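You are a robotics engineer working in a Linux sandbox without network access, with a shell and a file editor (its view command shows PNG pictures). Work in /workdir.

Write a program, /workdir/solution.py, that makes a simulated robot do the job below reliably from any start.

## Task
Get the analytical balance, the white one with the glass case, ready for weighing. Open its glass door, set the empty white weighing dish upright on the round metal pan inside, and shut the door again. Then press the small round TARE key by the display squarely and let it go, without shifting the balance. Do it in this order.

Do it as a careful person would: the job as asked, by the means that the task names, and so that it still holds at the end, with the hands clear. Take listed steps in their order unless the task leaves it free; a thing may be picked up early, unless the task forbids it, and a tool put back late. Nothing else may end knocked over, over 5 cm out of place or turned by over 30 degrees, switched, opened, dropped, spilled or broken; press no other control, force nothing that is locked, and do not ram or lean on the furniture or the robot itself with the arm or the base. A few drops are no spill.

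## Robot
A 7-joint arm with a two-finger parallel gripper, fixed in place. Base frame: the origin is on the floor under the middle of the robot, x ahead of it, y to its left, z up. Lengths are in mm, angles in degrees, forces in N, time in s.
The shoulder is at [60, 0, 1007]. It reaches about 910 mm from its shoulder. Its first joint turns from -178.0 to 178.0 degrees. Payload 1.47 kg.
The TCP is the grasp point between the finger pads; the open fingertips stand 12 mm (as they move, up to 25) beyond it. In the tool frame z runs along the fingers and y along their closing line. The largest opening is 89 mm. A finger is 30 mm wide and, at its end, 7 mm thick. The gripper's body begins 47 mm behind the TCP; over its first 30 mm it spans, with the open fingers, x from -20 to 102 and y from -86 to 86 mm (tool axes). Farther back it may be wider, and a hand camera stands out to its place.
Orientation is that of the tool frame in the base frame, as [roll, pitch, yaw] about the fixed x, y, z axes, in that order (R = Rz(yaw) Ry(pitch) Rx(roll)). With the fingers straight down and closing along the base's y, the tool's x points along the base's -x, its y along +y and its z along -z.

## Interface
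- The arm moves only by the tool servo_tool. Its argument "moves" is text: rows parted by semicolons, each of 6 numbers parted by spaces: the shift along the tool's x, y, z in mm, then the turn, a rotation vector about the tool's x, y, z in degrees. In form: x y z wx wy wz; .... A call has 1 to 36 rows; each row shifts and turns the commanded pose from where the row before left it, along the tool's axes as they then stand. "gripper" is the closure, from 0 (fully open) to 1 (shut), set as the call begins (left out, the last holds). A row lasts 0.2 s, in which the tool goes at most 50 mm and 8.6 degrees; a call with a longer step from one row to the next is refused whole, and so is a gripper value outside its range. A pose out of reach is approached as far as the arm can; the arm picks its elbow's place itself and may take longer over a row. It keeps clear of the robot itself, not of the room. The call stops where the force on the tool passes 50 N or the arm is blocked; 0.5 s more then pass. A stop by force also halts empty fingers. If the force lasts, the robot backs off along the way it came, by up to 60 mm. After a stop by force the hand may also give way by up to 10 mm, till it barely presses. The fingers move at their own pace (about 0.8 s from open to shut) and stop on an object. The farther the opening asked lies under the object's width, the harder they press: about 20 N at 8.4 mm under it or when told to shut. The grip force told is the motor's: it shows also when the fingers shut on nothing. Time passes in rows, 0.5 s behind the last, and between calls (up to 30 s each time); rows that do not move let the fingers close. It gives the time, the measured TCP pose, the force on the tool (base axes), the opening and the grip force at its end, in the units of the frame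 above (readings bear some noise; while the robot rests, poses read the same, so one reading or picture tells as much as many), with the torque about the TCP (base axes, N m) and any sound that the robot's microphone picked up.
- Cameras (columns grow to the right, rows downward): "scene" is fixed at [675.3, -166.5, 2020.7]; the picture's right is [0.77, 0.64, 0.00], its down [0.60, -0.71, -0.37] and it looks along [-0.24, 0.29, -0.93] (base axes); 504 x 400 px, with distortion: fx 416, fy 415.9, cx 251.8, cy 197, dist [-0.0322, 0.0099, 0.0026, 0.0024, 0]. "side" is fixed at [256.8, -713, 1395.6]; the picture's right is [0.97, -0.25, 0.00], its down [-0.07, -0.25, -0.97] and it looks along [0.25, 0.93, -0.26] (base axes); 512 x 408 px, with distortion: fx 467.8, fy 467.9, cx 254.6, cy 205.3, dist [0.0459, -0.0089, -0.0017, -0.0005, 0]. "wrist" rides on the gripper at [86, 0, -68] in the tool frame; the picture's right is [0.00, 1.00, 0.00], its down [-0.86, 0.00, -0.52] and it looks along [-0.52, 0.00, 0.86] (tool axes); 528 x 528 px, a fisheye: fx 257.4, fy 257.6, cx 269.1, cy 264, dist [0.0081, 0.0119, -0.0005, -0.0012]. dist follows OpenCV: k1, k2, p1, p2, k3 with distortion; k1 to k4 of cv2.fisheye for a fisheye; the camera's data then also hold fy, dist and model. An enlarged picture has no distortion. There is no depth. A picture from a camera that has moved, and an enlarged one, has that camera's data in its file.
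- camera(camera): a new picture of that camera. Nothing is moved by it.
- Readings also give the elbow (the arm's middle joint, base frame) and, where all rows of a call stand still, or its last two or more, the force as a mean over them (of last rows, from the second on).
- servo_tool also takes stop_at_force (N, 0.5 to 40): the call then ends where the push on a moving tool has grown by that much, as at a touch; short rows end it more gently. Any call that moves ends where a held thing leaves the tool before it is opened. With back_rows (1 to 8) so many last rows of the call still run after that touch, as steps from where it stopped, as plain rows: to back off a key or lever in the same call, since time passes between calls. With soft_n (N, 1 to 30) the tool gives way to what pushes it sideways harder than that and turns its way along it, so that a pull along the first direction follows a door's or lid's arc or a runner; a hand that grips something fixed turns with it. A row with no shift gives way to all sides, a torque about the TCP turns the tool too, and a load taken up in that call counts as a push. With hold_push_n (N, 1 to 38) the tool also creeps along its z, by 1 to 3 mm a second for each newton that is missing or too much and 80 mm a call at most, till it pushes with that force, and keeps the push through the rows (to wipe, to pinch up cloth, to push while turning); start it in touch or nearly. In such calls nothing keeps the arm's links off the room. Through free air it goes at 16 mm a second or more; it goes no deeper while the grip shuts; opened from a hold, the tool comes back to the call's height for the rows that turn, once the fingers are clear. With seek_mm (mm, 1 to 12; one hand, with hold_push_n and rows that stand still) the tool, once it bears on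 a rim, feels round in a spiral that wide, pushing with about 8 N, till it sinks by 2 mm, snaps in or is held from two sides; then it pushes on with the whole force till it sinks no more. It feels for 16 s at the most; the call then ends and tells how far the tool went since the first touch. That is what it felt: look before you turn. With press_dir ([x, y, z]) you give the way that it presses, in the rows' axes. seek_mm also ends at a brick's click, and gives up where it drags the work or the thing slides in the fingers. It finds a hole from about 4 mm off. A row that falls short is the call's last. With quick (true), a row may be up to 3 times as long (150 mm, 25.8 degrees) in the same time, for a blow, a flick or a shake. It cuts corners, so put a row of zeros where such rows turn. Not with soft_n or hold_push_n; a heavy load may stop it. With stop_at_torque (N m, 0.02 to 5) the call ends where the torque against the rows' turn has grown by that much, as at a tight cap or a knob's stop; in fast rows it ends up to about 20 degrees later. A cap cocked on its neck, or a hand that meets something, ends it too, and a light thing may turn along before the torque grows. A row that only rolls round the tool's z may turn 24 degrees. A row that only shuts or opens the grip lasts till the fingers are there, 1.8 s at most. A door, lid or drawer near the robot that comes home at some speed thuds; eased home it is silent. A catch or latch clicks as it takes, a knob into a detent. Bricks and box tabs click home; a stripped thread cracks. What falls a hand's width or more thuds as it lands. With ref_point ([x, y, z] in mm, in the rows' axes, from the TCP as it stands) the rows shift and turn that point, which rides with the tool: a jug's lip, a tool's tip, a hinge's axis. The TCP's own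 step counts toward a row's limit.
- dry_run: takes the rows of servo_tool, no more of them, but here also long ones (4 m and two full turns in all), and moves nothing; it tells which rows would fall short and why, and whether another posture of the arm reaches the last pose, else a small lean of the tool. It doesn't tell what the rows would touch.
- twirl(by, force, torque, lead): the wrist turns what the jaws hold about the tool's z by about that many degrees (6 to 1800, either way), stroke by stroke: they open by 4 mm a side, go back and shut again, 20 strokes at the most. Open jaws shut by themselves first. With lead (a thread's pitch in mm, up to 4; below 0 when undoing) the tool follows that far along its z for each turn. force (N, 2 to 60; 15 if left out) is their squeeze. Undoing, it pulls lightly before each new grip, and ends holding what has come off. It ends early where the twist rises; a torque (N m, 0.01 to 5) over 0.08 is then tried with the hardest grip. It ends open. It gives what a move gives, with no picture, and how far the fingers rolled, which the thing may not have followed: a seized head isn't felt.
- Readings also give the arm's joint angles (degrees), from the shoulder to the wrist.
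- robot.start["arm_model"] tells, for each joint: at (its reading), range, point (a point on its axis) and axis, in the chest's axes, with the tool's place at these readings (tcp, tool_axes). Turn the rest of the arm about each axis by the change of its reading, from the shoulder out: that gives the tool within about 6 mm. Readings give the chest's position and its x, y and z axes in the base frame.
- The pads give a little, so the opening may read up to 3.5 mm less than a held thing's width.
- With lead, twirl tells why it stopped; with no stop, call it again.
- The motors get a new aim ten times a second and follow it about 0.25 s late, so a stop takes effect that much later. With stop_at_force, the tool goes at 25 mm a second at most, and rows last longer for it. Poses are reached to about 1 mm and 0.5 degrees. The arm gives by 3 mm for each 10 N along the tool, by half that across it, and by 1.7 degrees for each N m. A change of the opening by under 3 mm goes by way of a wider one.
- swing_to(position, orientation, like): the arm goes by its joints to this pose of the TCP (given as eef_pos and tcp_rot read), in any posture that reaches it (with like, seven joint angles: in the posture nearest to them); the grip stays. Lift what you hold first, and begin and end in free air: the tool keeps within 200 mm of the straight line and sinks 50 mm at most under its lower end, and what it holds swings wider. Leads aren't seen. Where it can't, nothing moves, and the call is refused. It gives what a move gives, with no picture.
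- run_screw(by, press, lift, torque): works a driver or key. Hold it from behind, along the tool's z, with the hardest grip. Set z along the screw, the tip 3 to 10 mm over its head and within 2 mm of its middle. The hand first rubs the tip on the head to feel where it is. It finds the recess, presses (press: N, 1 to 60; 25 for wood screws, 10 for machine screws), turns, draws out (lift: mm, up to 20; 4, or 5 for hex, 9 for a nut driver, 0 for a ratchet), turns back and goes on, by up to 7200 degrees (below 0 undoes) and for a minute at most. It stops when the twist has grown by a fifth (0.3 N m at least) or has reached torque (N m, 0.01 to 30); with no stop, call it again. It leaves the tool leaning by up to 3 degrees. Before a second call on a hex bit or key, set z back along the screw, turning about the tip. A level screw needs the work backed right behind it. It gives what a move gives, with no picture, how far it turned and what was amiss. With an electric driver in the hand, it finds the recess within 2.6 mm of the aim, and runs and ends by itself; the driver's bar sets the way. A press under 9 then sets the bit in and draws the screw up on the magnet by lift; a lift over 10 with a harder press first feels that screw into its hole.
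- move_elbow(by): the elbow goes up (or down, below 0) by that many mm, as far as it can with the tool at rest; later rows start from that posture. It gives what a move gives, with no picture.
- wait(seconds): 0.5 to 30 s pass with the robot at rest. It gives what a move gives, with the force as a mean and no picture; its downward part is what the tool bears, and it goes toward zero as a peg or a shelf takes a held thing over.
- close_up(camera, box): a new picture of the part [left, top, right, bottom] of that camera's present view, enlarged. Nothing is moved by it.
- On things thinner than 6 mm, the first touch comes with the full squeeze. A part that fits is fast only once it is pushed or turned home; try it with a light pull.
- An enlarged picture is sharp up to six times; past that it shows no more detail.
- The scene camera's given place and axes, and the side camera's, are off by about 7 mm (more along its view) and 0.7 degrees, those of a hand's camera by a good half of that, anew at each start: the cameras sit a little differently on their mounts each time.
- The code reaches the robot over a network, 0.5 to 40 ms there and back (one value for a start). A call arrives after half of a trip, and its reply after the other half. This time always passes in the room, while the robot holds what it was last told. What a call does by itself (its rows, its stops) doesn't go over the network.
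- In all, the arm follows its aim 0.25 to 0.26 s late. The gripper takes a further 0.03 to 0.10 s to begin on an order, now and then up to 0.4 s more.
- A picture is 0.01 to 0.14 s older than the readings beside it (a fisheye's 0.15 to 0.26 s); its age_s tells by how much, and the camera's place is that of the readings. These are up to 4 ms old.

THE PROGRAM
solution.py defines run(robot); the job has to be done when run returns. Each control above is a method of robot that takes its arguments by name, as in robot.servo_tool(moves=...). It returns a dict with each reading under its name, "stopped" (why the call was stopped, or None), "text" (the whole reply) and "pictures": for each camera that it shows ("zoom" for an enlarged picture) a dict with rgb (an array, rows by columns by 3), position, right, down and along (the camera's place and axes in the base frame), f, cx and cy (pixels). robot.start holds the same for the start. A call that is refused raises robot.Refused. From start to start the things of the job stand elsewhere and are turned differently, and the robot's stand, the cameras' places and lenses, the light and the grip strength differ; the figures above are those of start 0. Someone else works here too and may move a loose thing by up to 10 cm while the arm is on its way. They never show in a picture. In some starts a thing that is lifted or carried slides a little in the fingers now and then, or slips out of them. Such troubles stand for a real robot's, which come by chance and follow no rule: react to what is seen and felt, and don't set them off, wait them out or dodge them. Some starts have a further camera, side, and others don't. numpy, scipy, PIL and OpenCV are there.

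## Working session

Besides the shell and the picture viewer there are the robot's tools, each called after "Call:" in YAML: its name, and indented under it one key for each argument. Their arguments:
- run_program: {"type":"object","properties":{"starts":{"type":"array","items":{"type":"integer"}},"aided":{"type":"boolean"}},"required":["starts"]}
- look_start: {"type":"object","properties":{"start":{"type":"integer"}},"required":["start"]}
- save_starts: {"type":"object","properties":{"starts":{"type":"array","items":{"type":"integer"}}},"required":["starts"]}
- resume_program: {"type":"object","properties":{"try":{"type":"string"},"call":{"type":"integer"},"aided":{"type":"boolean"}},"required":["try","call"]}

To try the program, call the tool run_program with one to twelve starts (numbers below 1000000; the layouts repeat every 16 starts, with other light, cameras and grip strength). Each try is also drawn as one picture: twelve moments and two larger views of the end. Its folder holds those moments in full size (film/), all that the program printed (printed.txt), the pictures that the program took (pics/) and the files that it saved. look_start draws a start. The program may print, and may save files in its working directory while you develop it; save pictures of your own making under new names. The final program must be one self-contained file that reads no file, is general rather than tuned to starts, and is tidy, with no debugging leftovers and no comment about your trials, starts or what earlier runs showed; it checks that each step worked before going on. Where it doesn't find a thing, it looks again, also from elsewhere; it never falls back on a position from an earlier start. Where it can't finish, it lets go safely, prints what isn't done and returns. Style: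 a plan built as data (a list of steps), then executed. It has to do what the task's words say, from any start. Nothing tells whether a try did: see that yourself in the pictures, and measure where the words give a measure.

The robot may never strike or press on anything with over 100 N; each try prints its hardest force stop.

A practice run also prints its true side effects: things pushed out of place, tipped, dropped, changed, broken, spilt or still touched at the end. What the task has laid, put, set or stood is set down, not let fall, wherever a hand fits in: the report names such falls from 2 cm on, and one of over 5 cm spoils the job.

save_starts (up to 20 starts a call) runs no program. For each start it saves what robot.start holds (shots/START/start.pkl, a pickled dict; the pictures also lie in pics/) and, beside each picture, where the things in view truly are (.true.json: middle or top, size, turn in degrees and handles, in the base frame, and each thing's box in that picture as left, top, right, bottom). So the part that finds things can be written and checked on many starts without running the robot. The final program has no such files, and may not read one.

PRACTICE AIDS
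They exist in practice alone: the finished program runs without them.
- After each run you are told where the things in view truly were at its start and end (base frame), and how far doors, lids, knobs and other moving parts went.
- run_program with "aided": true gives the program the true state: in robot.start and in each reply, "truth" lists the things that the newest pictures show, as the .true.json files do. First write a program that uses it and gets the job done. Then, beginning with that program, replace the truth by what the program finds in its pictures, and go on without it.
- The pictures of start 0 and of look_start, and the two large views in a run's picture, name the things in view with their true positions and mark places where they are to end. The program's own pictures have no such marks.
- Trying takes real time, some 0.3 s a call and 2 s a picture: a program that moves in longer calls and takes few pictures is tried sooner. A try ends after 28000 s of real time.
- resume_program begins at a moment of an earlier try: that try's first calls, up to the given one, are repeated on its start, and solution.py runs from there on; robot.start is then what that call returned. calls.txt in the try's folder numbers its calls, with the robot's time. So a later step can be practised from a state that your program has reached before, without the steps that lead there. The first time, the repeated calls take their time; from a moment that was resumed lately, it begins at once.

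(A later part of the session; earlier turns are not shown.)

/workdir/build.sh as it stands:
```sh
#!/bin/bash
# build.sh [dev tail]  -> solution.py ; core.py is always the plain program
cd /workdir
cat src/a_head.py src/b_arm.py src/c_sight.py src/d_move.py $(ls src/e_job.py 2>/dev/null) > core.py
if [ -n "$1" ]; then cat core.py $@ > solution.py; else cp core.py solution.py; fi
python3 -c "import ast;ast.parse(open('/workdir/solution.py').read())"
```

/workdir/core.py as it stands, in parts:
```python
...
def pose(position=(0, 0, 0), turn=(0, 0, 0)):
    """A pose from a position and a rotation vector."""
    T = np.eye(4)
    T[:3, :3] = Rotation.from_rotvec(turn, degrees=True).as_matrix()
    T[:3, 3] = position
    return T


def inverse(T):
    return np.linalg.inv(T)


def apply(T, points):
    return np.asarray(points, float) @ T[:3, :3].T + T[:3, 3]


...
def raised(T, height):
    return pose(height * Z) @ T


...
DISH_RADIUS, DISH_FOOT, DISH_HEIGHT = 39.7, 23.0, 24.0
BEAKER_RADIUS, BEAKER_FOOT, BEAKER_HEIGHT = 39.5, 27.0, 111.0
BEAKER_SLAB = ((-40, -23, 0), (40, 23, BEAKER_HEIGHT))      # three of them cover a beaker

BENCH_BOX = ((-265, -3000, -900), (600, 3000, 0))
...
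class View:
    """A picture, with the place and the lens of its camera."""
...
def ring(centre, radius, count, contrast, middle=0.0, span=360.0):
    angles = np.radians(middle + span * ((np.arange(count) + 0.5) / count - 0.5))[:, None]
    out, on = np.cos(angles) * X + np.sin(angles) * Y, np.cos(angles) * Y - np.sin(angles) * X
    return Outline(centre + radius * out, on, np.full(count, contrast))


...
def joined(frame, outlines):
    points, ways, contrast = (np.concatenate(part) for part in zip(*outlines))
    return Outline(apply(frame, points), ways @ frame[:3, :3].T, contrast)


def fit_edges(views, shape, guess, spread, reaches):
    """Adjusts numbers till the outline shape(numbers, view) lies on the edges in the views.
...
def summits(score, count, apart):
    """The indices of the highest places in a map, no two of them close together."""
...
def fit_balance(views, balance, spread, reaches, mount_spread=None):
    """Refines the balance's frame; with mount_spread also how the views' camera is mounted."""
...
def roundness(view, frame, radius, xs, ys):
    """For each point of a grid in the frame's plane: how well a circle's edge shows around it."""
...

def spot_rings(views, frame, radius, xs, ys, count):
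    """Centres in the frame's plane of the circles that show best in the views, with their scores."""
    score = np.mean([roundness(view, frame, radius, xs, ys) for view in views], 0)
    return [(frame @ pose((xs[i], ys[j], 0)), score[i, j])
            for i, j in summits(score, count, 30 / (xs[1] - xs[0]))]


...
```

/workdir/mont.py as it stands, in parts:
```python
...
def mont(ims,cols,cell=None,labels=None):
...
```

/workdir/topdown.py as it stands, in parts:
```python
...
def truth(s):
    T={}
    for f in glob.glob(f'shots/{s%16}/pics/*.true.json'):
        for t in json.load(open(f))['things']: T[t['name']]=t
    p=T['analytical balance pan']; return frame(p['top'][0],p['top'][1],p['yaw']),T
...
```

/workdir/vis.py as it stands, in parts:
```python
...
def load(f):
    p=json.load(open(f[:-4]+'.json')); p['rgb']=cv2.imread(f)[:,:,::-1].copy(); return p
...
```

View /workdir/start0/pics/000_side.png

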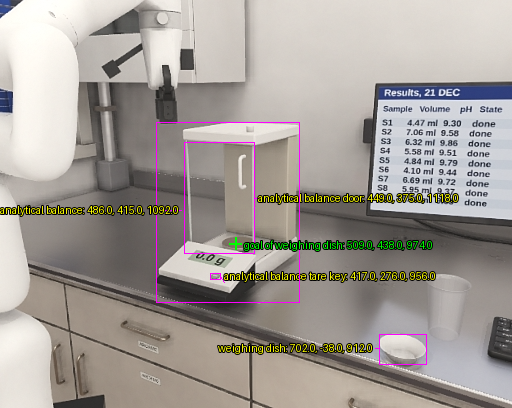

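```bash
cd /workdir && cat mont.py; python3 mont.py my/m.png 3 528 528 runs/007_start6/pics/{088,121,125,128,147,150}_wrist.png; head -30 runs/007_start6/printed.txt | cut -c1-220; cat runs/007_start6/pics/128_wrist.json
```

```text
import sys,cv2,numpy as np
def mont(ims,cols,cell=None,labels=None):
    if cell is None: cell=(max(i.shape[1] for i in ims),max(i.shape[0] for i in ims))
    rows=(len(ims)+cols-1)//cols
    M=np.zeros((rows*cell[1],cols*cell[0],3),np.uint8)
    for k,im in enumerate(ims):
        s=min(cell[0]/im.shape[1],cell[1]/im.shape[0])
        im=cv2.resize(im,(int(im.shape[1]*s),int(im.shape[0]*s)),interpolation=cv2.INTER_AREA if s<1 else cv2.INTER_CUBIC)
        r,c=divmod(k,cols)
        M[r*cell[1]:r*cell[1]+im.shape[0],c*cell[0]:c*cell[0]+im.shape[1]]=im
        if labels: cv2.putText(M,str(labels[k]),(c*cell[0]+4,r*cell[1]+18),0,0.6,(0,0,255),2)
    return M
if __name__=='__main__':
    out,cols,w,h=sys.argv[1],*map(int,sys.argv[2:5])
    fs=sys.argv[5:]
    cv2.imwrite(out,mont([cv2.imread(f) for f in fs],cols,(w,h),[f.split('/')[1]+' '+f.split('/')[-1][:-4] if '/' in f else f for f in fs]))
Done: find the balance.
   #14 ease 42 after 6 swings [ 80. -58. -28. 112. -30.  80.   4.]
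   #26 balance err [-0.8 -0.7 -0.1] 0.25 [0.93, 0.97, 0.97, 0.95, 0.99] [-2.5 -0.5 -4.7]
   #26 door 0.3 support 0.94 true 0.0
Done: measure where the balance stands.
   #35 servo_tool t54 at [-149.3  -66.1  290.2] F [ 1.6  2.8 -4.8] open 8.0  []
   #36 servo_tool t56 at [-174.8  -54.1  290.1] F [ 1.7  4.  -0.3] open 8.0  []
   #39 servo_tool t63 at [-220.7  -15.7  290.3] F [ 2.   2.3 -1.6] open 8.0 stopped in row 10: the force on the tool changed by as much as was asked; the commanded pose now lies on the row's line, as far along as the too
   #64 balance err [-0.8 -0.7 -0.2] 0.20 [0.93] 
   #64 door 96.7 support 0.70 true 97.3
Done: open the glass door.
   #70 rings 39.7 [([-88.0, -240.0], 0.9), ([26.0, -478.0], 0.51), ([12.0, 32.0], 0.38)] 
   #70 dish [ -87.4 -240.1    0.8] tilt 1 support 1.00 err [-1.1 -0.7  0.7] 0
   #70 dish [  23.4 -477.9   -0.4] tilt 1 support 0.53 err [ 110.1 -238.8   -0.5] 0
   #70 dish [15.1 29.6  0.5] tilt 2 support 0.29 err [101.4 268.6   0.3] 0
   #70 rings 39.5 [([-24.0, -14.0], 0.61), ([42.0, -380.0], 0.55), ([-116.0, -228.0], 0.54), ([-20.0, -430.0], 0.31), ([-0.0, -82.0], 0.31)] [array([  40.1, -379.9])]
   yaw -15
   #71 ease 88 after 1 swings [ 63. -59. -36. 128. -41.  65.  15.]
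   #75 rings 39.7 [([-87.0, -240.0], 0.72), ([-27.0, -158.0], 0.28)] 
   #75 dish [ -87.3 -240.6    0.7] tilt 1 support 0.96 err [-1.  -1.2  0.5] 0
   #75 dish [ -30.1 -158.9    1.6] tilt 1 support 0.24 err [56.2 80.5  1.4] 0
   #78 rings 39.7 [([-87.0, -241.0], 0.54), ([-17.0, -315.0], 0.26)] 
   #78 dish [ -87.5 -240.5    0.5] tilt 1 support 0.93 err [-1.2 -1.1  0.3] 0
   #78 dish [ -17.3 -315.     2.2] tilt 1 support 0.21 err [ 69.  -75.6   2.1] 0
   #81 rings 39.7 [([-96.0, -254.0], 0.31), ([-24.0, -314.0], 0.24)] 
   #81 dish [ -95.2 -253.6    0.3] tilt 1 support 0.42 err [ -8.8 -14.2   0.2] 0
   #81 dish [ -24.1 -314.8    1.8] tilt 1 support 0.15 err [ 62.2 -75.4   1.6] 0
Could not set the dish on the pan: the dish is no longer where it was.
   #92 rings 39.7 [([-88.0, -240.0], 0.92), ([26.0, -476.0], 0.51), ([42.0, 32.0], 0.43)] 
   #92 dish [ -88.1 -239.4    1.7] tilt 1 support 1.00 err [-1.7  0.   1.5] 0
{"position": [637.6, 74.3, 1033.9], "right": [0.5075, -0.8617, -0.0008], "down": [-0.8515, -0.5014, -0.1531], "along": [0.1315, 0.0784, -0.9882], "f": 257.4, "cx": 269.1, "cy": 264.0, "fy": 257.6, "dist": [0.0081, 0.0119, -0.0005, -0.0012], "model": "fisheye", "age_s": 0.252}
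```

View /workdir/my/m.png

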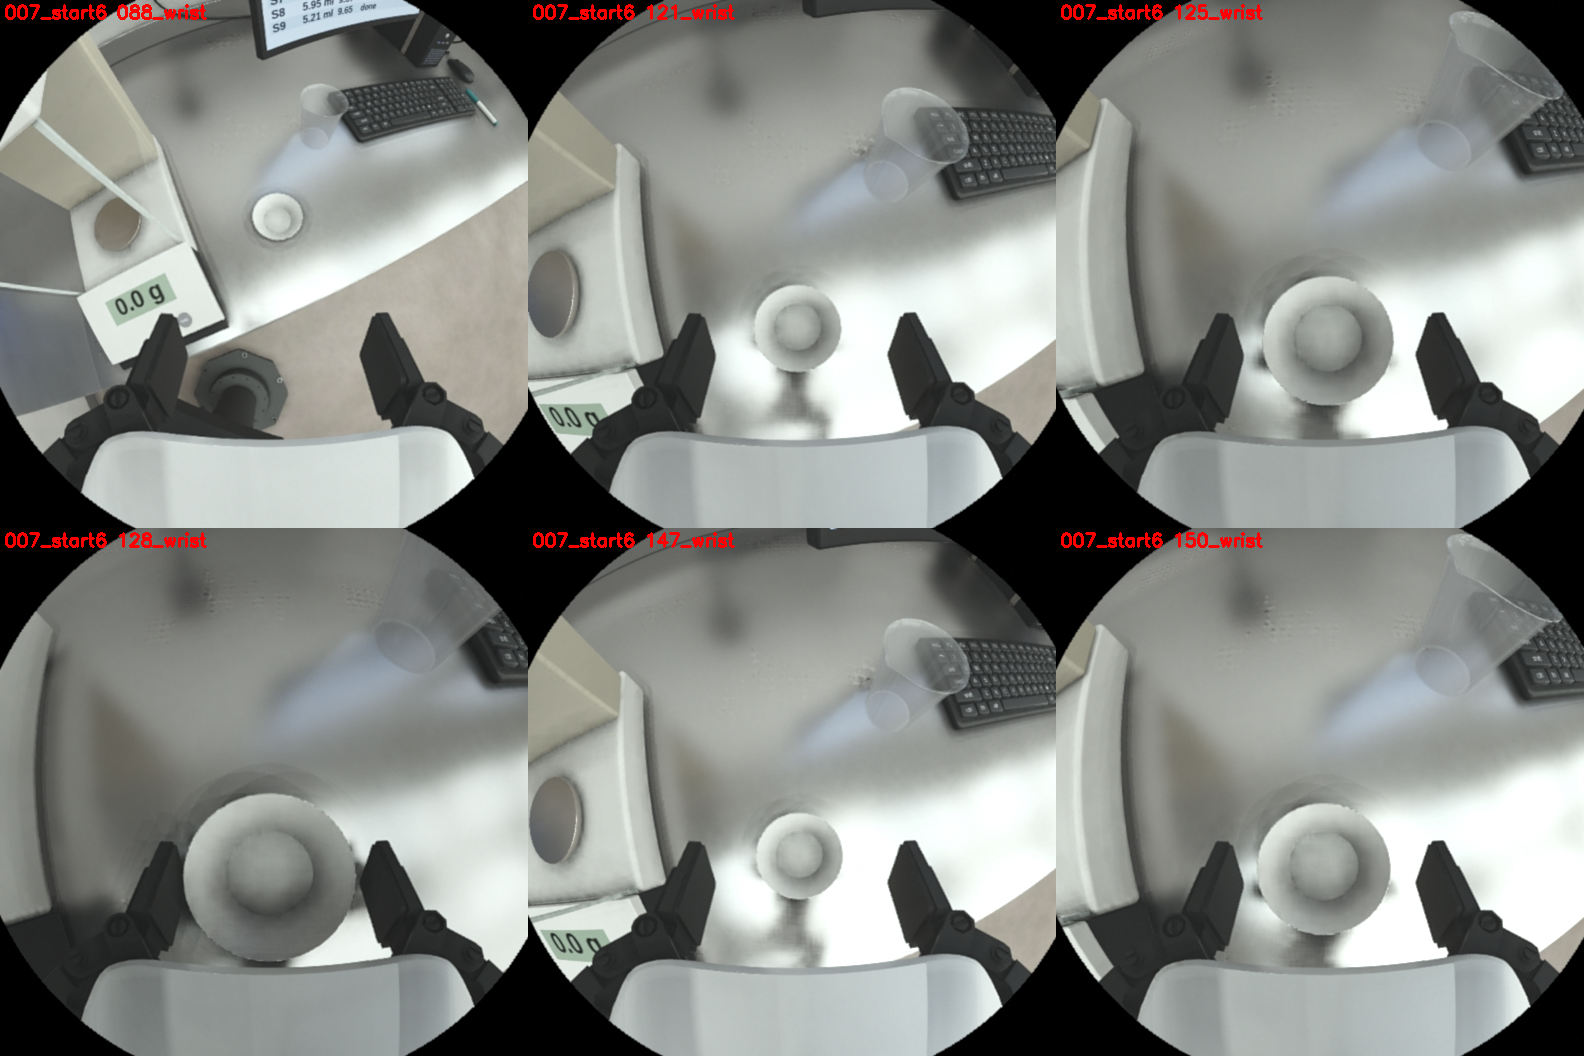

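```bash
cd /workdir && ./build.sh && cat > cache.py <<'EOF'
import sys,glob,pickle,os,re
import numpy as np
import core as c, vis, topdown
def get(run):
    f=f'my/cache_{os.path.basename(run)}.pkl'
    if os.path.exists(f): return pickle.load(open(f,'rb'))
    s=int(run.split('start')[1]); B,T=topdown.truth(s); B=B.copy(); B[2,3]=900
    fs=sorted(glob.glob(run+'/pics/*_wrist.png'))[1:]
    views=[c.View(vis.load(f)) for f in fs[:5]]
    Bf,sup=c.fit_balance(views,B,(10,10,10,3),(14,9,5,3,2,2),(5,5,7,.5,.5,.5))
    out=dict(B=Bf,Bt=B,T=T,mount=views[0].mount,fs=fs,sup=sup,s=s)
    pickle.dump(out,open(f,'wb')); return out
def tcp(d,view):
    cam=np.eye(4); cam[:3,:3]=np.array([[0,1,0],[-.857,0,-.515],[-.515,0,.857]]).T; cam[:3,3]=[86,0,-68]
    return c.inverse(d['B'])@view.stated@c.inverse(cam)
if __name__=='__main__':
    np.set_printoptions(precision=0,suppress=True,linewidth=200)
    for s in range(16):
        B,T=topdown.truth(s); Bi=np.linalg.inv(B)
        print(s,'shoulder',(Bi@[60,0,0,1])[:2].round(),{k:(Bi@[*t['centre'],1])[:2].round().tolist() for k,t in T.items() if 'balance' not in k})
    for run in sorted(glob.glob('runs/00[67]*')):
        d=get(run); print(run,np.round(d['sup'],2).tolist(),[(f[-13:-10],tcp(d,c.View(vis.load(f)))[:3,3].round().tolist()) for f in d['fs'][7:12]])
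EOF
python3 cache.py
```

```text
0 shoulder [-627.    8.] {'weighing dish': [-200.0, -473.0]}
1 shoulder [-628.  107.] {'weighing dish': [-124.0, -344.0]}
2 shoulder [-670.   90.] {'weighing dish': [-155.0, -267.0]}
3 shoulder [-560. -100.] {'weighing dish': [-15.0, -167.0]}
4 shoulder [-610.  150.] {'weighing dish': [-89.0, -247.0]}
5 shoulder [-560.  200.] {'weighing dish': [-170.0, -370.0]}
6 shoulder [-528.  107.] {'weighing dish': [-86.0, -240.0]}
7 shoulder [-578.   57.] {'weighing dish': [-27.0, -314.0]}
8 shoulder [-610.   50.] {'weighing dish': [-172.0, -176.0]}
9 shoulder [-578.  158.] {'weighing dish': [-120.0, -275.0]}
10 shoulder [-578.  158.] {'weighing dish': [-52.0, -278.0]}
11 shoulder [-670.   90.] {'weighing dish': [-167.0, -238.0]}
12 shoulder [-620.  140.] {'weighing dish': [-90.0, -192.0]}
13 shoulder [-620.  140.] {'weighing dish': [-183.0, -263.0]}
14 shoulder [-627.  158.] {'weighing dish': [-199.0, -233.0]}
15 shoulder [-628.  107.] {'weighing dish': [-103.0, -210.0]}
runs/006_start2 [0.94, 0.95, 0.98, 0.94, 0.98] [('084', [-209.0, -190.0, 386.0]), ('087', [-229.0, -161.0, 301.0]), ('093', [-229.0, -161.0, 301.0]), ('096', [-230.0, -160.0, 302.0]), ('107', [-155.0, -268.0, 146.0])]
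runs/006_start5 [0.94, 0.95, 0.97, 0.92, 1.0] [('085', [-209.0, -191.0, 387.0]), ('089', [-230.0, -162.0, 302.0]), ('110', [-171.0, -372.0, 148.0]), ('113', [-171.0, -369.0, 62.0]), ('117', [-172.0, -370.0, 27.0])]
runs/007_start0 [0.93, 0.97, 0.98, 0.94, 0.99] [('082', [-208.0, -189.0, 386.0]), ('085', [-229.0, -160.0, 302.0]), ('091', [-200.0, -473.0, 146.0]), ('095', [-203.0, -470.0, 64.0]), ('098', [-200.0, -471.0, 27.0])]
runs/007_start1 [0.93, 0.93, 0.98, 0.92, 0.97] [('078', [-210.0, -188.0, 384.0]), ('081', [-229.0, -159.0, 302.0]), ('086', [-126.0, -342.0, 146.0]), ('089', [-124.0, -345.0, 63.0]), ('093', [-125.0, -343.0, 27.0])]
runs/007_start11 [0.93, 0.97, 0.99, 0.92, 1.0] [('086', [-209.0, -190.0, 385.0]), ('089', [-233.0, -159.0, 302.0]), ('095', [-233.0, -159.0, 302.0]), ('098', [-230.0, -161.0, 302.0]), ('111', [-168.0, -237.0, 147.0])]
runs/007_start12 [0.94, 0.99, 0.98, 0.94, 0.99] [('083', [-210.0, -190.0, 387.0]), ('086', [-230.0, -161.0, 300.0]), ('096', [-89.0, -191.0, 146.0]), ('099', [-91.0, -192.0, 63.0]), ('103', [-90.0, -193.0, 27.0])]
runs/007_start13 [0.94, 0.93, 0.97, 0.94, 0.98] [('083', [-210.0, -190.0, 387.0]), ('086', [-231.0, -160.0, 301.0]), ('097', [-185.0, -263.0, 145.0]), ('100', [-183.0, -262.0, 64.0]), ('104', [-183.0, -264.0, 27.0])]
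runs/007_start14 [0.96, 0.96, 0.98, 0.91, 0.99] [('085', [-209.0, -191.0, 387.0]), ('089', [-228.0, -161.0, 301.0]), ('098', [-198.0, -231.0, 147.0]), ('101', [-198.0, -231.0, 63.0]), ('105', [-198.0, -233.0, 28.0])]
runs/007_start3 [0.91, 0.93, 0.97, 0.94, 0.97] [('077', [-209.0, -188.0, 386.0]), ('080', [-232.0, -159.0, 302.0]), ('091', [-15.0, -167.0, 147.0]), ('094', [-16.0, -166.0, 65.0]), ('098', [-13.0, -166.0, 27.0])]
runs/007_start4 [0.93, 0.95, 0.97, 0.93, 0.99] [('089', [-209.0, -189.0, 387.0]), ('092', [-233.0, -161.0, 301.0]), ('112', [-91.0, -247.0, 148.0]), ('115', [-89.0, -247.0, 62.0]), ('119', [-89.0, -247.0, 27.0])]
runs/007_start6 [0.93, 0.97, 0.97, 0.95, 0.99] [('085', [-211.0, -191.0, 385.0]), ('088', [-231.0, -159.0, 302.0]), ('094', [-89.0, -240.0, 147.0]), ('098', [-87.0, -241.0, 63.0]), ('101', [-87.0, -242.0, 27.0])]
runs/007_start7 [0.94, 0.96, 0.99, 0.93, 0.99] [('078', [-210.0, -191.0, 386.0]), ('081', [-229.0, -161.0, 301.0]), ('090', [-27.0, -315.0, 145.0]), ('093', [-27.0, -314.0, 64.0]), ('097', [-27.0, -315.0, 27.0])]
runs/007_start8 [0.95, 0.96, 0.99, 0.94, 0.98] [('086', [-211.0, -191.0, 385.0]), ('089', [-228.0, -161.0, 301.0]), ('095', [-173.0, -175.0, 145.0]), ('099', [-173.0, -176.0, 64.0]), ('102', [-172.0, -178.0, 28.0])]
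runs/007_start9 [0.94, 0.96, 0.97, 0.92, 0.99] [('084', [-206.0, -189.0, 388.0]), ('088', [-228.0, -161.0, 301.0]), ('097', [-118.0, -273.0, 147.0]), ('101', [-117.0, -277.0, 63.0]), ('104', [-118.0, -275.0, 28.0])]
```

```bash
cd /workdir && for r in runs/00[67]*; do echo -n "$r "; grep -m1 "rings 39.5" $r/printed.txt | cut -c1-220; done; python3 - <<'EOF'
import cache,glob,cv2,numpy as np
from mont import mont
ims=[];L=[]
for run in sorted(glob.glob('/workdir/runs/00[67]*')):
    d=cache.get(run); im=cv2.imread(d['fs'][8] if d['fs'][8].startswith('/') else '/workdir/'+d['fs'][8]); ims.append(im[20:340,150:528]); L.append(d['s'])
cv2.imwrite('/workdir/my/m.png',mont(ims,5,labels=L))
EOF
```

```text
runs/006_start2    #70 rings 39.5 [([-24.0, -16.0], 0.54), ([-156.0, -248.0], 0.39)] [array([-153.2, -379.9])]
runs/006_start5    #71 rings 39.5 [([-22.0, -18.0], 0.54), ([-82.0, -510.0], 0.42)] [array([ -81.5, -505.7])]
runs/007_start0    #68 rings 39.5 [([-26.0, -12.0], 0.56), ([-80.0, -528.0], 0.48), ([0.0, -82.0], 0.3), ([-134.0, -74.0], 0.29), ([-190.0, -84.0], 0.29)] [array([ -81.9, -526.4])]
runs/007_start1    #64 rings 39.5 [([-22.0, -18.0], 0.55), ([-140.0, -308.0], 0.51), ([-82.0, -472.0], 0.41), ([0.0, -80.0], 0.35), ([-132.0, -74.0], 0.31)] [array([ -81.6, -471.8])]
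runs/007_start11    #72 rings 39.5 [([-50.0, -380.0], 0.58), ([-26.0, -14.0], 0.55), ([-190.0, -162.0], 0.34), ([-166.0, -228.0], 0.32), ([-134.0, -74.0], 0.32)] [array([ -48.9, -381.1])]
runs/007_start12    #69 rings 39.5 [([-26.0, -12.0], 0.59), ([-120.0, -190.0], 0.57), ([-148.0, -380.0], 0.34), ([2.0, -82.0], 0.3), ([-134.0, -74.0], 0.29)] [array([-149.2, -380. ])]
runs/007_start13    #69 rings 39.5 [([-48.0, -380.0], 0.56), ([-24.0, -18.0], 0.52), ([-2.0, -84.0], 0.33), ([-190.0, -164.0], 0.29), ([-132.0, -74.0], 0.29)] [array([ -46.8, -380.7])]
runs/007_start14    #70 rings 39.5 [([-24.0, -18.0], 0.55), ([-80.0, -426.0], 0.42), ([-134.0, -74.0], 0.3), ([2.0, -80.0], 0.29), ([-190.0, -162.0], 0.28)] [array([ -82.1, -424.8])]
runs/007_start3    #64 rings 39.5 [([-22.0, -18.0], 0.57), ([-22.0, -380.0], 0.53), ([-56.0, -176.0], 0.48), ([-132.0, -74.0], 0.32), ([0.0, -84.0], 0.3)] [array([ -22.1, -380.9])]
runs/007_start4    #73 rings 39.5 [([-24.0, -14.0], 0.59), ([-112.0, -228.0], 0.51), ([-80.0, -486.0], 0.44), ([-134.0, -74.0], 0.31), ([12.0, -78.0], 0.29)] [array([ -78.3, -484.3])]
runs/007_start6    #70 rings 39.5 [([-24.0, -14.0], 0.61), ([42.0, -380.0], 0.55), ([-116.0, -228.0], 0.54), ([-20.0, -430.0], 0.31), ([-0.0, -82.0], 0.31)] [array([  40.1, -379.9])]
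runs/007_start7    #64 rings 39.5 [([-26.0, -12.0], 0.58), ([-64.0, -284.0], 0.55), ([-80.0, -532.0], 0.52), ([-132.0, -74.0], 0.29), ([12.0, -78.0], 0.29)] [array([ -79.5, -529.3])]
runs/007_start8    #71 rings 39.5 [([-22.0, -18.0], 0.55), ([-82.0, -536.0], 0.47), ([-176.0, -166.0], 0.36), ([-132.0, -74.0], 0.33), ([0.0, -82.0], 0.32)] [array([ -81.7, -532.6])]
runs/007_start9    #70 rings 39.5 [([-26.0, -14.0], 0.59), ([-138.0, -252.0], 0.53), ([28.0, -380.0], 0.5), ([-132.0, -74.0], 0.31), ([-30.0, -428.0], 0.29)] [array([  25.7, -380.6])]
```

View /workdir/my/m.png

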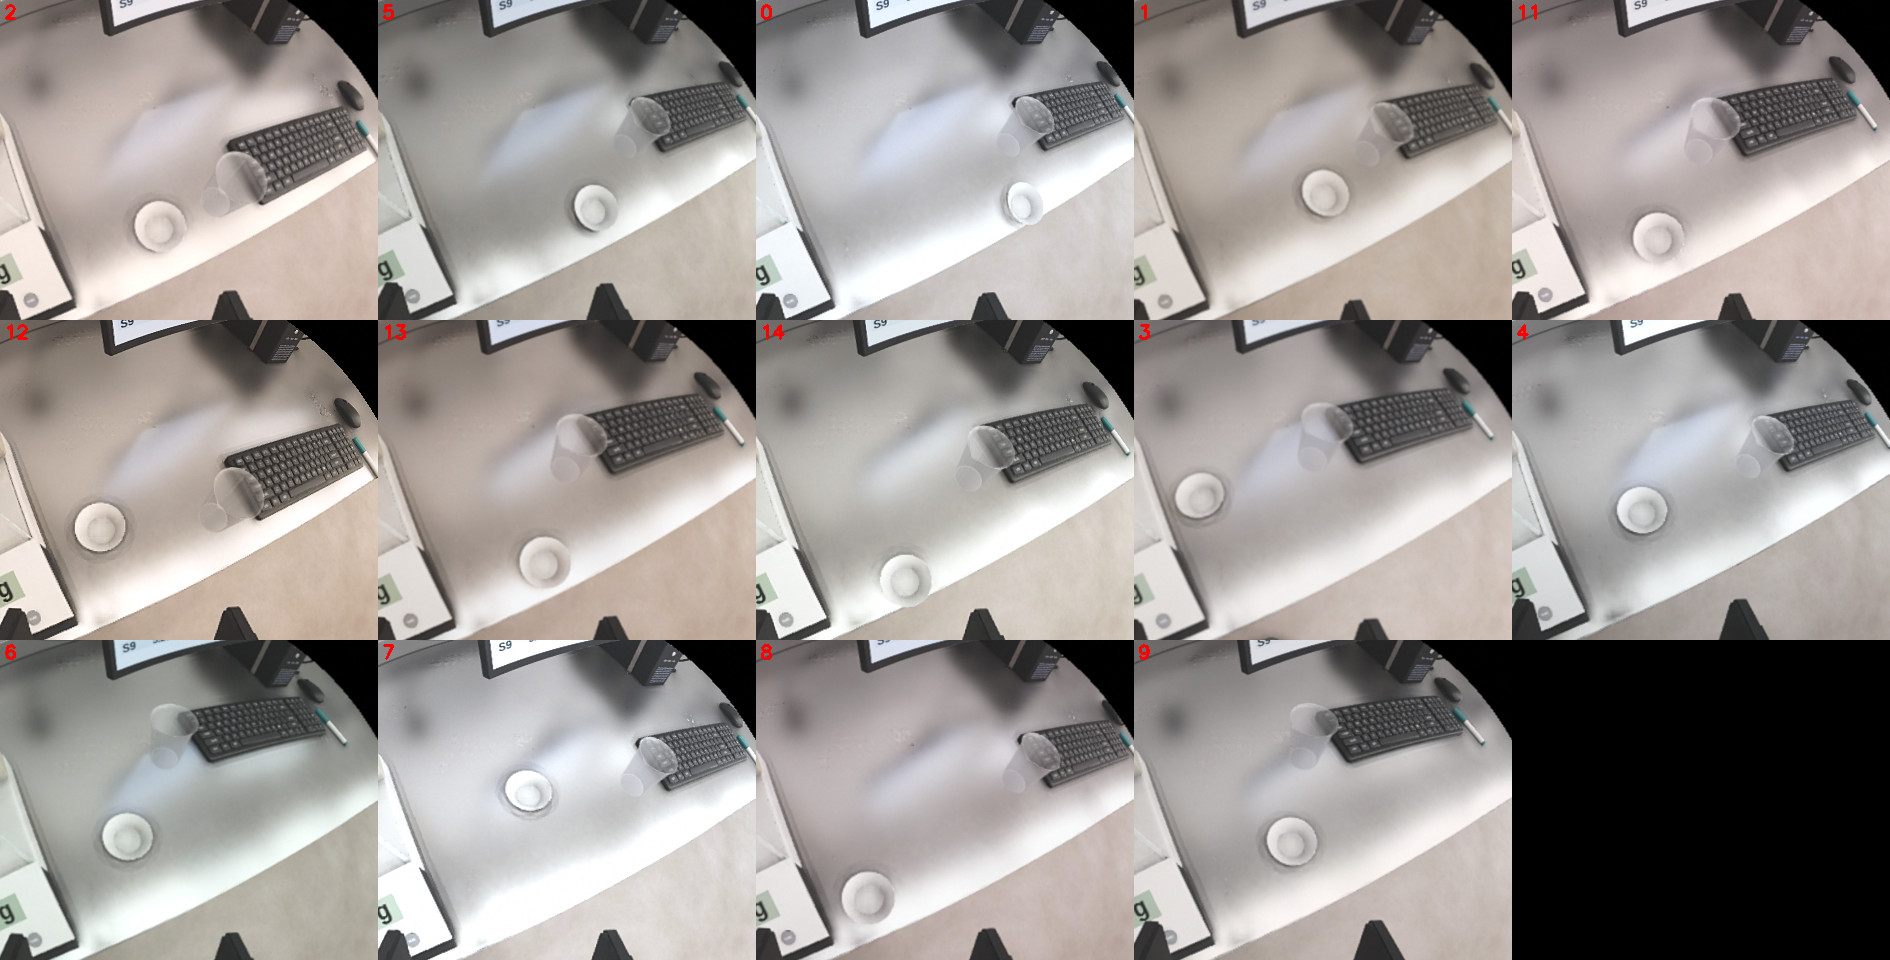

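```bash
cd /workdir && cat > t_beak.py <<'EOF'
import cache,glob,re,numpy as np,core as c,vis,sys
from core import *
from multiprocessing import Pool
def one(run):
    d=cache.get(run); B=d['B']
    t=re.search(r'array\(\[ *(-?[\d.]+), *(-?[\d.]+) *\]\)',[l for l in open(run+'/printed.txt') if 'rings 39.5' in l][0]); t=np.array(t.groups(),float)
    views=[View(vis.load(f),d['mount']) for f in d['fs'][7:9]]
    xs, ys = np.arange(-250, 300, 2.0), np.arange(-800, 800, 2.0)
    rim=np.mean([roundness(v,raised(B,BEAKER_HEIGHT),BEAKER_RADIUS,xs,ys) for v in views],0)
    foot=np.mean([roundness(v,raised(B,2),BEAKER_FOOT,xs,ys) for v in views],0)
    out=[]
    for i,j in summits(rim+foot,5,15):
        T=B@pose((xs[i],ys[j],0))
        o=[ring(BEAKER_HEIGHT*Z,BEAKER_RADIUS,32,0),ring(2*Z,BEAKER_FOOT,32,0)]
        n,s=fit_edges(views,lambda n,v:joined(T@pose((*n,0)),o),np.zeros(2),3,(3,2))
        out.append(('*' if np.hypot(xs[i]-t[0],ys[j]-t[1])<8 else '')+'(%.0f %.0f) %.2f+%.2f s%.2f'%(xs[i],ys[j],rim[i,j],foot[i,j],s.mean()))
    return '%2d '%d['s']+' | '.join(out)
print('\n'.join(Pool(4).map(one,sorted(glob.glob('runs/00[67]*')))))
EOF
nproc; time python3 t_beak.py
```

```text
2
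 2 (-158 -270) 0.10+0.62 s0.54 | *(-154 -380) 0.37+0.31 s0.71 | (-26 -20) 0.52+0.14 s0.37 | (-114 -4) 0.13+0.38 s0.35 | (-192 -82) 0.25+0.22 s0.23
 5 *(-82 -508) 0.41+0.31 s0.74 | (-24 -20) 0.53+0.13 s0.46 | (-116 -4) 0.15+0.35 s0.33 | (-2 24) 0.20+0.22 s0.27 | (-132 -74) 0.32+0.10 s0.19
 0 *(-80 -528) 0.48+0.36 s0.82 | (-28 -12) 0.55+0.06 s0.33 | (-118 -4) 0.15+0.34 s0.30 | (-192 -82) 0.26+0.19 s0.22 | (-2 22) 0.19+0.26 s0.32
 1 *(-82 -472) 0.41+0.29 s0.73 | (-26 -18) 0.52+0.08 s0.34 | (-116 -2) 0.16+0.38 s0.26 | (-130 -340) -0.02+0.54 s0.35 | (0 20) 0.19+0.31 s0.31
11 *(-50 -380) 0.58+0.39 s0.80 | (-170 -240) 0.19+0.64 s0.52 | (-24 -18) 0.54+0.13 s0.51 | (-118 -4) 0.17+0.33 s0.29 | (26 -668) 0.17+0.33 s0.43
12 (-104 -190) 0.39+0.45 s0.42 | *(-148 -380) 0.34+0.36 s0.75 | (-24 -14) 0.59+0.09 s0.47 | (-116 -4) 0.13+0.34 s0.31 | (-192 -82) 0.26+0.16 s0.25
13 *(-48 -380) 0.56+0.37 s0.75 | (-188 -266) 0.20+0.59 s0.46 | (-24 -18) 0.52+0.12 s0.45 | (-114 -4) 0.13+0.39 s0.29 | (30 -668) 0.14+0.35 s0.42
14 *(-80 -426) 0.42+0.39 s0.84 | (-202 -236) 0.14+0.67 s0.51 | (-24 -18) 0.55+0.12 s0.44 | (-116 -4) 0.14+0.35 s0.36 | (-208 -164) 0.16+0.28 s0.27
 3 *(-22 -380) 0.53+0.31 s0.75 | (-24 -18) 0.55+0.09 s0.36 | (-20 -160) 0.04+0.50 s0.32 | (-40 -482) 0.14+0.40 s0.55 | (-114 -4) 0.14+0.38 s0.29
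 4 *(-80 -486) 0.44+0.48 s0.83 | (-26 -14) 0.59+0.17 s0.34 | (-102 -238) 0.33+0.38 s0.44 | (-118 -4) 0.16+0.31 s0.29 | (-192 -84) 0.25+0.17 s0.24
 6 *(40 -380) 0.55+0.44 s0.88 | (-98 -232) 0.31+0.46 s0.39 | (-28 -12) 0.59+0.11 s0.40 | (-118 -4) 0.19+0.37 s0.33 | (16 -486) 0.13+0.35 s0.48
 7 *(-80 -532) 0.52+0.44 s0.86 | (-26 -12) 0.58+0.08 s0.44 | (-116 -4) 0.15+0.34 s0.33 | (-190 -82) 0.27+0.21 s0.25 | (-64 -284) 0.55+-0.09 s0.42
 8 *(-82 -536) 0.47+0.40 s0.80 | (-174 -170) 0.31+0.47 s0.47 | (-22 -18) 0.55+0.14 s0.42 | (-116 -4) 0.15+0.38 s0.31 | (-2 22) 0.23+0.21 s0.30
 9 *(28 -380) 0.50+0.36 s0.81 | (-132 -266) 0.37+0.36 s0.46 | (-26 -14) 0.59+0.09 s0.43 | (4 -482) 0.15+0.35 s0.55 | (-118 -4) 0.16+0.31 s0.29
real	0m16.261s
user	0m25.840s
sys	0m2.471s
```

```bash
cd /workdir && for r in runs/00[67]*; do echo "$r "; sed -n '/Done: shut the glass/,$p' $r/printed.txt | grep -v -e balance -e ease -e Done -e real| sed -e 's/the force on the tool changed by as much as was asked//' -e 's/the commanded pose now lies on the row.s line, as far along as the tool//g' | cut -c1-520; done
```

```text
runs/006_start2 
   #167 servo_tool t246 at [-192.4  -49.9   93.7] F [-0.6  0.1  0. ] open 0.0  ['a touch in row 22; it went on from row 30', 'heard: click']
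runs/006_start5 
   #158 servo_tool t241 at [-192.4  -50.9   93.5] F [-0.5 -0.2  0.6] open 0.3  ['a touch in row 27; it went on from row 31', 'heard: click']
runs/007_start0 
   #212 servo_tool t325 at [-192.6  -49.5   93.9] F [0.4 0.4 0.3] open 0.0  ['a touch in row 25; it went on from row 32', 'heard: click']
runs/007_start1 
   #138 servo_tool t239 at [-192.2  -50.    93.7] F [-0.4 -0.4  1.1] open 0.0  ['a touch in row 26; it went on from row 32', 'heard: click, click']
runs/007_start11 
   #184 servo_tool t282 at [-190.8  -51.2   87.8] F [-0.1 -0.5 -0.3] open 0.2  ['a touch in row 32; it went on from row 33', 'heard: click, click']
runs/007_start12 
   #275 servo_tool t387 at [-192.2  -49.7   94.1] F [-0.4  0.6 -0.1] open 0.0  ['a touch in row 26; it went on from row 33', 'heard: click']
runs/007_start13 
   #158 servo_tool t256 at [-192.5  -51.4   93.7] F [0.  0.2 0.1] open 0.0  ['a touch in row 22; it went on from row 31', 'heard: click, click, click']
runs/007_start14 
   #149 servo_tool t250 at [-191.9  -49.2   94.9] F [-0.1 -0.4  0.3] open 0.0  ['a touch in row 23; it went on from row 31', 'heard: click']
runs/007_start3 
   #144 servo_tool t243 at [-190.9  -49.    92.9] F [-0.3  0.7 -0.4] open 0.2  ['a touch in row 29; it went on from row 34', 'heard: click']
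runs/007_start4 
   #158 servo_tool t261 at [-192.9  -49.8   94.1] F [-0.2  0.1  0.3] open 0.2  ['a touch in row 24; it went on from row 29', 'heard: click']
runs/007_start6 
runs/007_start7 
   #154 servo_tool t258 at [-191.7  -49.9   93.4] F [-0.4 -0.5  0. ] open 0.0  ['a touch in row 25; it went on from row 29', 'heard: click']
runs/007_start8 
   #147 servo_tool t248 at [-191.4  -49.6   95.4] F [ 1.  -1.1  0.2] open 0.0  ['a touch in row 24; it went on from row 33', 'heard: click, click']
runs/007_start9 
   #161 servo_tool t266 at [-189.7  -50.    88.9] F [0.1 0.8 0.4] open 0.0  ['a touch in row 27; it went on from row 34', 'heard: click']
   #162 REFUSED servo_tool back_rows goes with stop_at_force, without reach_with, and is less than the rows 
Could not press TARE: back_rows goes with stop_at_force, without reach_with, and is less than the rows.
   #172 servo_tool t284 at [-192.2  -50.8   93.5] F [-0.8 -0.1  0.1] open 0.0  ['a touch in row 24; it went on from row 33', 'heard: click']
```

```bash
cd /workdir && for r in runs/00[67]*; do echo "$r "; sed -n '/Done: set the dish/,/Done: shut the glass/p' $r/printed.txt | grep -v -e balance -e ease -e Done -e real| sed -e 's/: the force on the tool changed by as much as was asked//' -e 's/the commanded pose now lies on the row.s line, as far along as the tool//g' | grep -e stopped -e door -e heard -e "at \[-1[23]" | cut -c1-200; done; grep -m1 "stopped in row" runs/007_start0/printed.txt
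```

```text
runs/006_start2 
   #152 servo_tool t222 at [-121.1  -74.1  291.6] F [ 0.3 -0.1  0.1] open 33.5  ['heard: click']
   #160 door 0.2 support 0.62 true 0.0
runs/006_start5 
   #142 servo_tool t214 at [-121.1  -74.3  292. ] F [1.  2.  2.7] open 8.2  []
   #143 servo_tool t215 at [-121.5  -74.3  291.2] F [0.5 0.3 0.5] open 33.6  ['heard: click']
   #151 door 0.4 support 0.57 true 0.0
runs/007_start0 
   #173 servo_tool t269 at [-125.3  -75.1  291.5] F [-0.2  3.5  1.8] open 8.1 stopped in row 12;  got ["stopped in row 12: the force on the tool changed by as much as was asked;  got"]
   #174 wait t270 at [-125.8  -75.   291.5] F [1.5 3.5 1.3] open 8.1  []
   #175 servo_tool t272 at [-125.8  -75.   291.4] F [-0.2  0.4  0.1] open 33.8  ['heard: click']
   #183 door 0.3 support 1.00 true 0.0
Could not shut the glass door: the door is still open by 1 degrees.
   #194 servo_tool t296 at [-124.7  -76.   293.5] F [-11.4   0.2   1.8] open 8.0  []
   #195 servo_tool t298 at [-124.7  -76.2  293.4] F [ 0.4 -1.3  2. ] open 8.0 stopped in row 10;  got ["stopped in row 10: the force on the tool changed by as much as was asked;  got"]
   #205 door 0.2 support 1.00 true 0.0
runs/007_start1 
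   #121 servo_tool t210 at [-121.2  -75.9  291.3] F [1.  2.1 0.1] open 7.7 stopped in row 20;  got ["stopped in row 20: the force on the tool changed by as much as was asked;  got"]
   #123 servo_tool t213 at [-121.6  -77.2  290.6] F [ 0.2  0.2 -0.5] open 34.0  ['heard: click']
   #131 door 0.4 support 1.00 true 0.0
runs/007_start11 
   #168 servo_tool t253 at [-117.2  -76.3  291.1] F [-0.5 -1.4 -0.4] open 8.0  ['heard: click']
   #177 door 0.2 support 1.00 true 0.0
runs/007_start12 
   #259 servo_tool t360 at [-118.6  -75.4  291. ] F [ 2.1  1.  -0.9] open 8.1  ['heard: click']
   #268 door 0.1 support 1.00 true 0.0
runs/007_start13 
   #142 servo_tool t230 at [-119.   -75.8  292.3] F [ 0.8  0.5 -0.5] open 8.1  ['heard: click']
   #151 door 0.4 support 1.00 true 0.0
runs/007_start14 
   #132 servo_tool t223 at [-119.8  -75.1  291.9] F [-0.4  1.4  0.1] open 8.2 stopped in row 25;  got ['heard: click', "stopped in row 25: the force on the tool changed by as much as was asked;  got"]
   #142 door 0.2 support 1.00 true 0.0
runs/007_start3 
   #127 servo_tool t215 at [-125.5  -74.4  293.5] F [1.4 2.5 1.8] open 8.0 stopped in row 12;  got ["stopped in row 12: the force on the tool changed by as much as was asked;  got"]
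   #128 wait t216 at [-126.   -74.3  293.5] F [1.4 3.9 2.1] open 8.0  []
   #129 servo_tool t217 at [-125.8  -74.5  293.4] F [0.2 0.3 0.2] open 33.8  ['heard: click']
   #137 door -0.1 support 1.00 true 0.0
runs/007_start4 
   #142 servo_tool t235 at [-118.4  -75.7  291.2] F [-1.8  3.1  0.4] open 8.0  ['heard: click']
   #151 door -0.0 support 1.00 true 0.0
runs/007_start6 
runs/007_start7 
   #138 servo_tool t231 at [-118.2  -74.7  291.3] F [-2.9  3.   0.2] open 7.9  ['heard: click']
   #147 door 0.1 support 1.00 true 0.0
runs/007_start8 
   #129 servo_tool t215 at [-129.2  -72.4  293. ] F [0.2 2.7 2.4] open 8.0  []
   #130 servo_tool t220 at [-119.4  -74.5  292.9] F [ 0.8 -0.   1.4] open 8.0 stopped in row 23;  got ['heard: click', "stopped in row 23: the force on the tool changed by as much as was asked;  got"]
   #140 door 0.0 support 1.00 true 0.0
runs/007_start9 
   #144 servo_tool t239 at [-119.3  -75.9  291.1] F [ 0.1  0.9 -0.1] open 8.0 stopped in row 27;  got ['heard: click', "stopped in row 27: the force on the tool changed by as much as was asked;  got"]
   #154 door 0.1 support 1.00 true 0.0
   #37 servo_tool t60 at [-224.6  -15.1  292.4] F [ 1.8  0.9 -0.6] open 8.0 stopped in row 16: the force on the tool changed by as much as was asked; the commanded pose now lies on the row's line, as far along as the tool got ["stopped in row 16: the force on the tool changed by as much as was asked; the commanded pose now lies on the row's line, as far along as the tool got"]
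```

```bash
cd /workdir && cp -r src my/src_v1 && python3 - <<'EOF'
import re
p='src/a_head.py'; s=open(p).read()
s=s.replace('''BEAKER_RADIUS, BEAKER_FOOT, BEAKER_HEIGHT = 39.5, 27.0, 111.0
BEAKER_SLAB = ((-40, -23, 0), (40, 23, BEAKER_HEIGHT))      # three of them cover a beaker
''','''DISH_RINGS = ((DISH_HEIGHT, DISH_RADIUS),)   # the height and radius of each circle that shows
BEAKER_RINGS = ((111.0, 39.5), (2.0, 27.0))
BEAKER_SLAB = ((-40, -23, 0), (40, 23, 111))  # three of them, turned, cover the beaker
''')
open(p,'w').write(s)
p='src/c_sight.py'; s=open(p).read()
i=s.index('def spot_rings')
s=s[:i]+'''def fit_round(views, rings, frame, spread=(3, 3, 0.5, 0.5, 0.5), reaches=(4, 2)):
    """Refines a round thing's frame (the middle of its foot) by its rings; also gives the support."""
    outlines = [ring(height * Z, radius, 48, 0) for height, radius in rings]
    top = rings[0][0] * Z

    def moved(numbers):
        return frame @ pose(top + numbers[:3], (*numbers[3:], 0)) @ pose(-top)

    numbers, support = fit_edges(views, lambda numbers, view: joined(moved(numbers), outlines),
                                 np.zeros(5), spread, reaches)
    return moved(numbers), support.mean()


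def spot_round(views, rings, ground, xs, ys, count=4):
    """Seeks a round thing that stands on the ground's plane between the limits xs and ys.

    Gives the frames and supports of the likeliest places, the best first.
    """
    xs, ys = np.arange(*xs, 2.0), np.arange(*ys, 2.0)
    score = sum(roundness(view, ground @ pose(height * Z), radius, xs, ys)
                for view in views for height, radius in rings)
    fits = [fit_round(views, rings, ground @ pose((xs[i], ys[j], 0))) for i, j in summits(score, count, 10)]
    return sorted(fits, key=lambda fit: -fit[1])
'''
open(p,'w').write(s)
EOF
./build.sh; cat > t_dish.py <<'EOF'
import cache,glob,re,numpy as np,core as c,vis,sys
from core import *
from multiprocessing import Pool
def one(run):
    d=cache.get(run); B=d['B']
    t=re.search(r'array\(\[ *(-?[\d.]+), *(-?[\d.]+) *\]\)',[l for l in open(run+'/printed.txt') if 'rings 39.5' in l][0]); t=np.array(t.groups(),float)
    dish=pose([*d['T']['weighing dish']['centre'][:2],B[2,3]]); dl=apply(inverse(B),dish[:3,3])
    out=[]; seen=set()
    for f in d['fs'][7:]:
        v=View(vis.load(f),d['mount']); P=cache.tcp(d,v)[:3,3]
        if np.hypot(*(P[:2]-dl[:2]))>10 or round(P[2]/30) in seen: continue
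        seen.add(round(P[2]/30))
        D,s=fit_round([v],DISH_RINGS,dish@pose((1.5,-1,0)))
        g=spot_round([v],DISH_RINGS,dish,(-130,130),(-130,130))
        off=[fit_round([v],DISH_RINGS,dish@pose((a,b,0))) for a,b in ((8,0),(0,12),(-20,5),(30,30),(-50,0),(0,-70))]
        fals=max([s2 for D2,s2 in g+off if np.linalg.norm((D2-dish)[:2,3])>4]+[0])
        tru=max([s2 for D2,s2 in g if np.linalg.norm((D2-dish)[:2,3])<=4]+[0])
        bk=spot_round([v],BEAKER_RINGS,B,(dl[0]-200,dl[0]+200),(dl[1]-250,dl[1]+250))
        ok=lambda D:np.hypot(*(apply(inverse(B),D[:3,3])[:2]-t))<8
        bt=max([s2 for D2,s2 in bk if ok(D2)]+[0]); bf=max([s2 for D2,s2 in bk if not ok(D2)]+[0])
        out.append('z%3.0f fit %.2f spot %.2f false %.2f  bk %.2f/%.2f'%(P[2],s,tru,fals,bt,bf))
    return '%2d '%d['s']+' | '.join(out)
print('\n'.join(Pool(2).map(one,sorted(glob.glob('runs/00[67]*')))))
EOF
time python3 t_dish.py
```

```text
 2 z146 fit 0.96 spot 0.96 false 0.50  bk 0.85/0.45 | z 64 fit 0.92 spot 0.92 false 0.44  bk 0.66/0.46 | z 28 fit 1.00 spot 0.00 false 0.44  bk 0.79/0.48
 5 z148 fit 0.92 spot 0.92 false 0.46  bk 0.81/0.47 | z 62 fit 0.96 spot 0.96 false 0.41  bk 0.79/0.28 | z 27 fit 0.97 spot 0.97 false 0.37  bk 0.75/0.44
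 0 z146 fit 0.73 spot 0.73 false 0.49  bk 0.88/0.59 | z 64 fit 0.83 spot 0.87 false 0.47  bk 0.78/0.65 | z 27 fit 0.96 spot 1.00 false 0.33  bk 0.81/0.52
 1 z146 fit 0.88 spot 0.88 false 0.33  bk 0.68/0.41 | z 63 fit 0.95 spot 0.95 false 0.23  bk 0.70/0.34 | z 27 fit 0.96 spot 0.96 false 0.32  bk 0.69/0.42
11 z147 fit 0.94 spot 0.94 false 0.53  bk 0.91/0.52 | z 63 fit 0.96 spot 0.91 false 0.25  bk 0.71/0.52 | z 27 fit 0.96 spot 1.00 false 0.45  bk 0.92/0.35
12 z146 fit 0.98 spot 0.98 false 0.48  bk 0.00/0.47 | z 63 fit 0.96 spot 0.98 false 0.38  bk 0.00/0.48 | z 27 fit 0.96 spot 0.00 false 0.57  bk 0.00/0.39
13 z145 fit 0.98 spot 0.98 false 0.44  bk 0.62/0.49 | z 64 fit 0.97 spot 0.95 false 0.40  bk 0.90/0.44 | z 27 fit 0.96 spot 1.00 false 0.37  bk 0.44/0.42
14 z147 fit 0.88 spot 0.88 false 0.40  bk 0.85/0.44 | z 63 fit 0.93 spot 0.96 false 0.46  bk 0.81/0.37 | z 28 fit 0.81 spot 0.85 false 0.38  bk 0.81/0.35
 3 z147 fit 0.98 spot 0.98 false 0.62  bk 0.00/0.40 | z 65 fit 0.95 spot 0.95 false 0.37  bk 0.00/0.46 | z 27 fit 0.96 spot 0.96 false 0.51  bk 0.00/0.38
 4 z148 fit 0.98 spot 0.98 false 0.53  bk 0.81/0.36 | z 62 fit 0.95 spot 0.95 false 0.53  bk 0.92/0.43 | z 27 fit 0.93 spot 0.93 false 0.33  bk 0.00/0.34
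 6 z147 fit 1.00 spot 1.00 false 0.47  bk 0.86/0.47 | z 63 fit 0.95 spot 0.95 false 0.48  bk 0.64/0.48 | z 27 fit 0.88 spot 0.92 false 0.30  bk 0.75/0.48
 7 z145 fit 0.98 spot 0.98 false 0.64  bk 0.86/0.41 | z 64 fit 0.93 spot 0.93 false 0.55  bk 0.90/0.50 | z 27 fit 1.00 spot 1.00 false 0.42  bk 0.00/0.44
 8 z145 fit 0.96 spot 0.98 false 0.42  bk 0.00/0.38 | z 64 fit 0.94 spot 0.94 false 0.38  bk 0.00/0.46 | z 28 fit 0.93 spot 0.00 false 0.37  bk 0.00/0.54
 9 z147 fit 0.92 spot 0.92 false 0.51  bk 0.88/0.52 | z 63 fit 0.95 spot 0.95 false 0.39  bk 0.74/0.50 | z 28 fit 0.92 spot 0.92 false 0.30  bk 0.67/0.50
real	1m1.270s
user	1m42.859s
sys	0m3.178s
```

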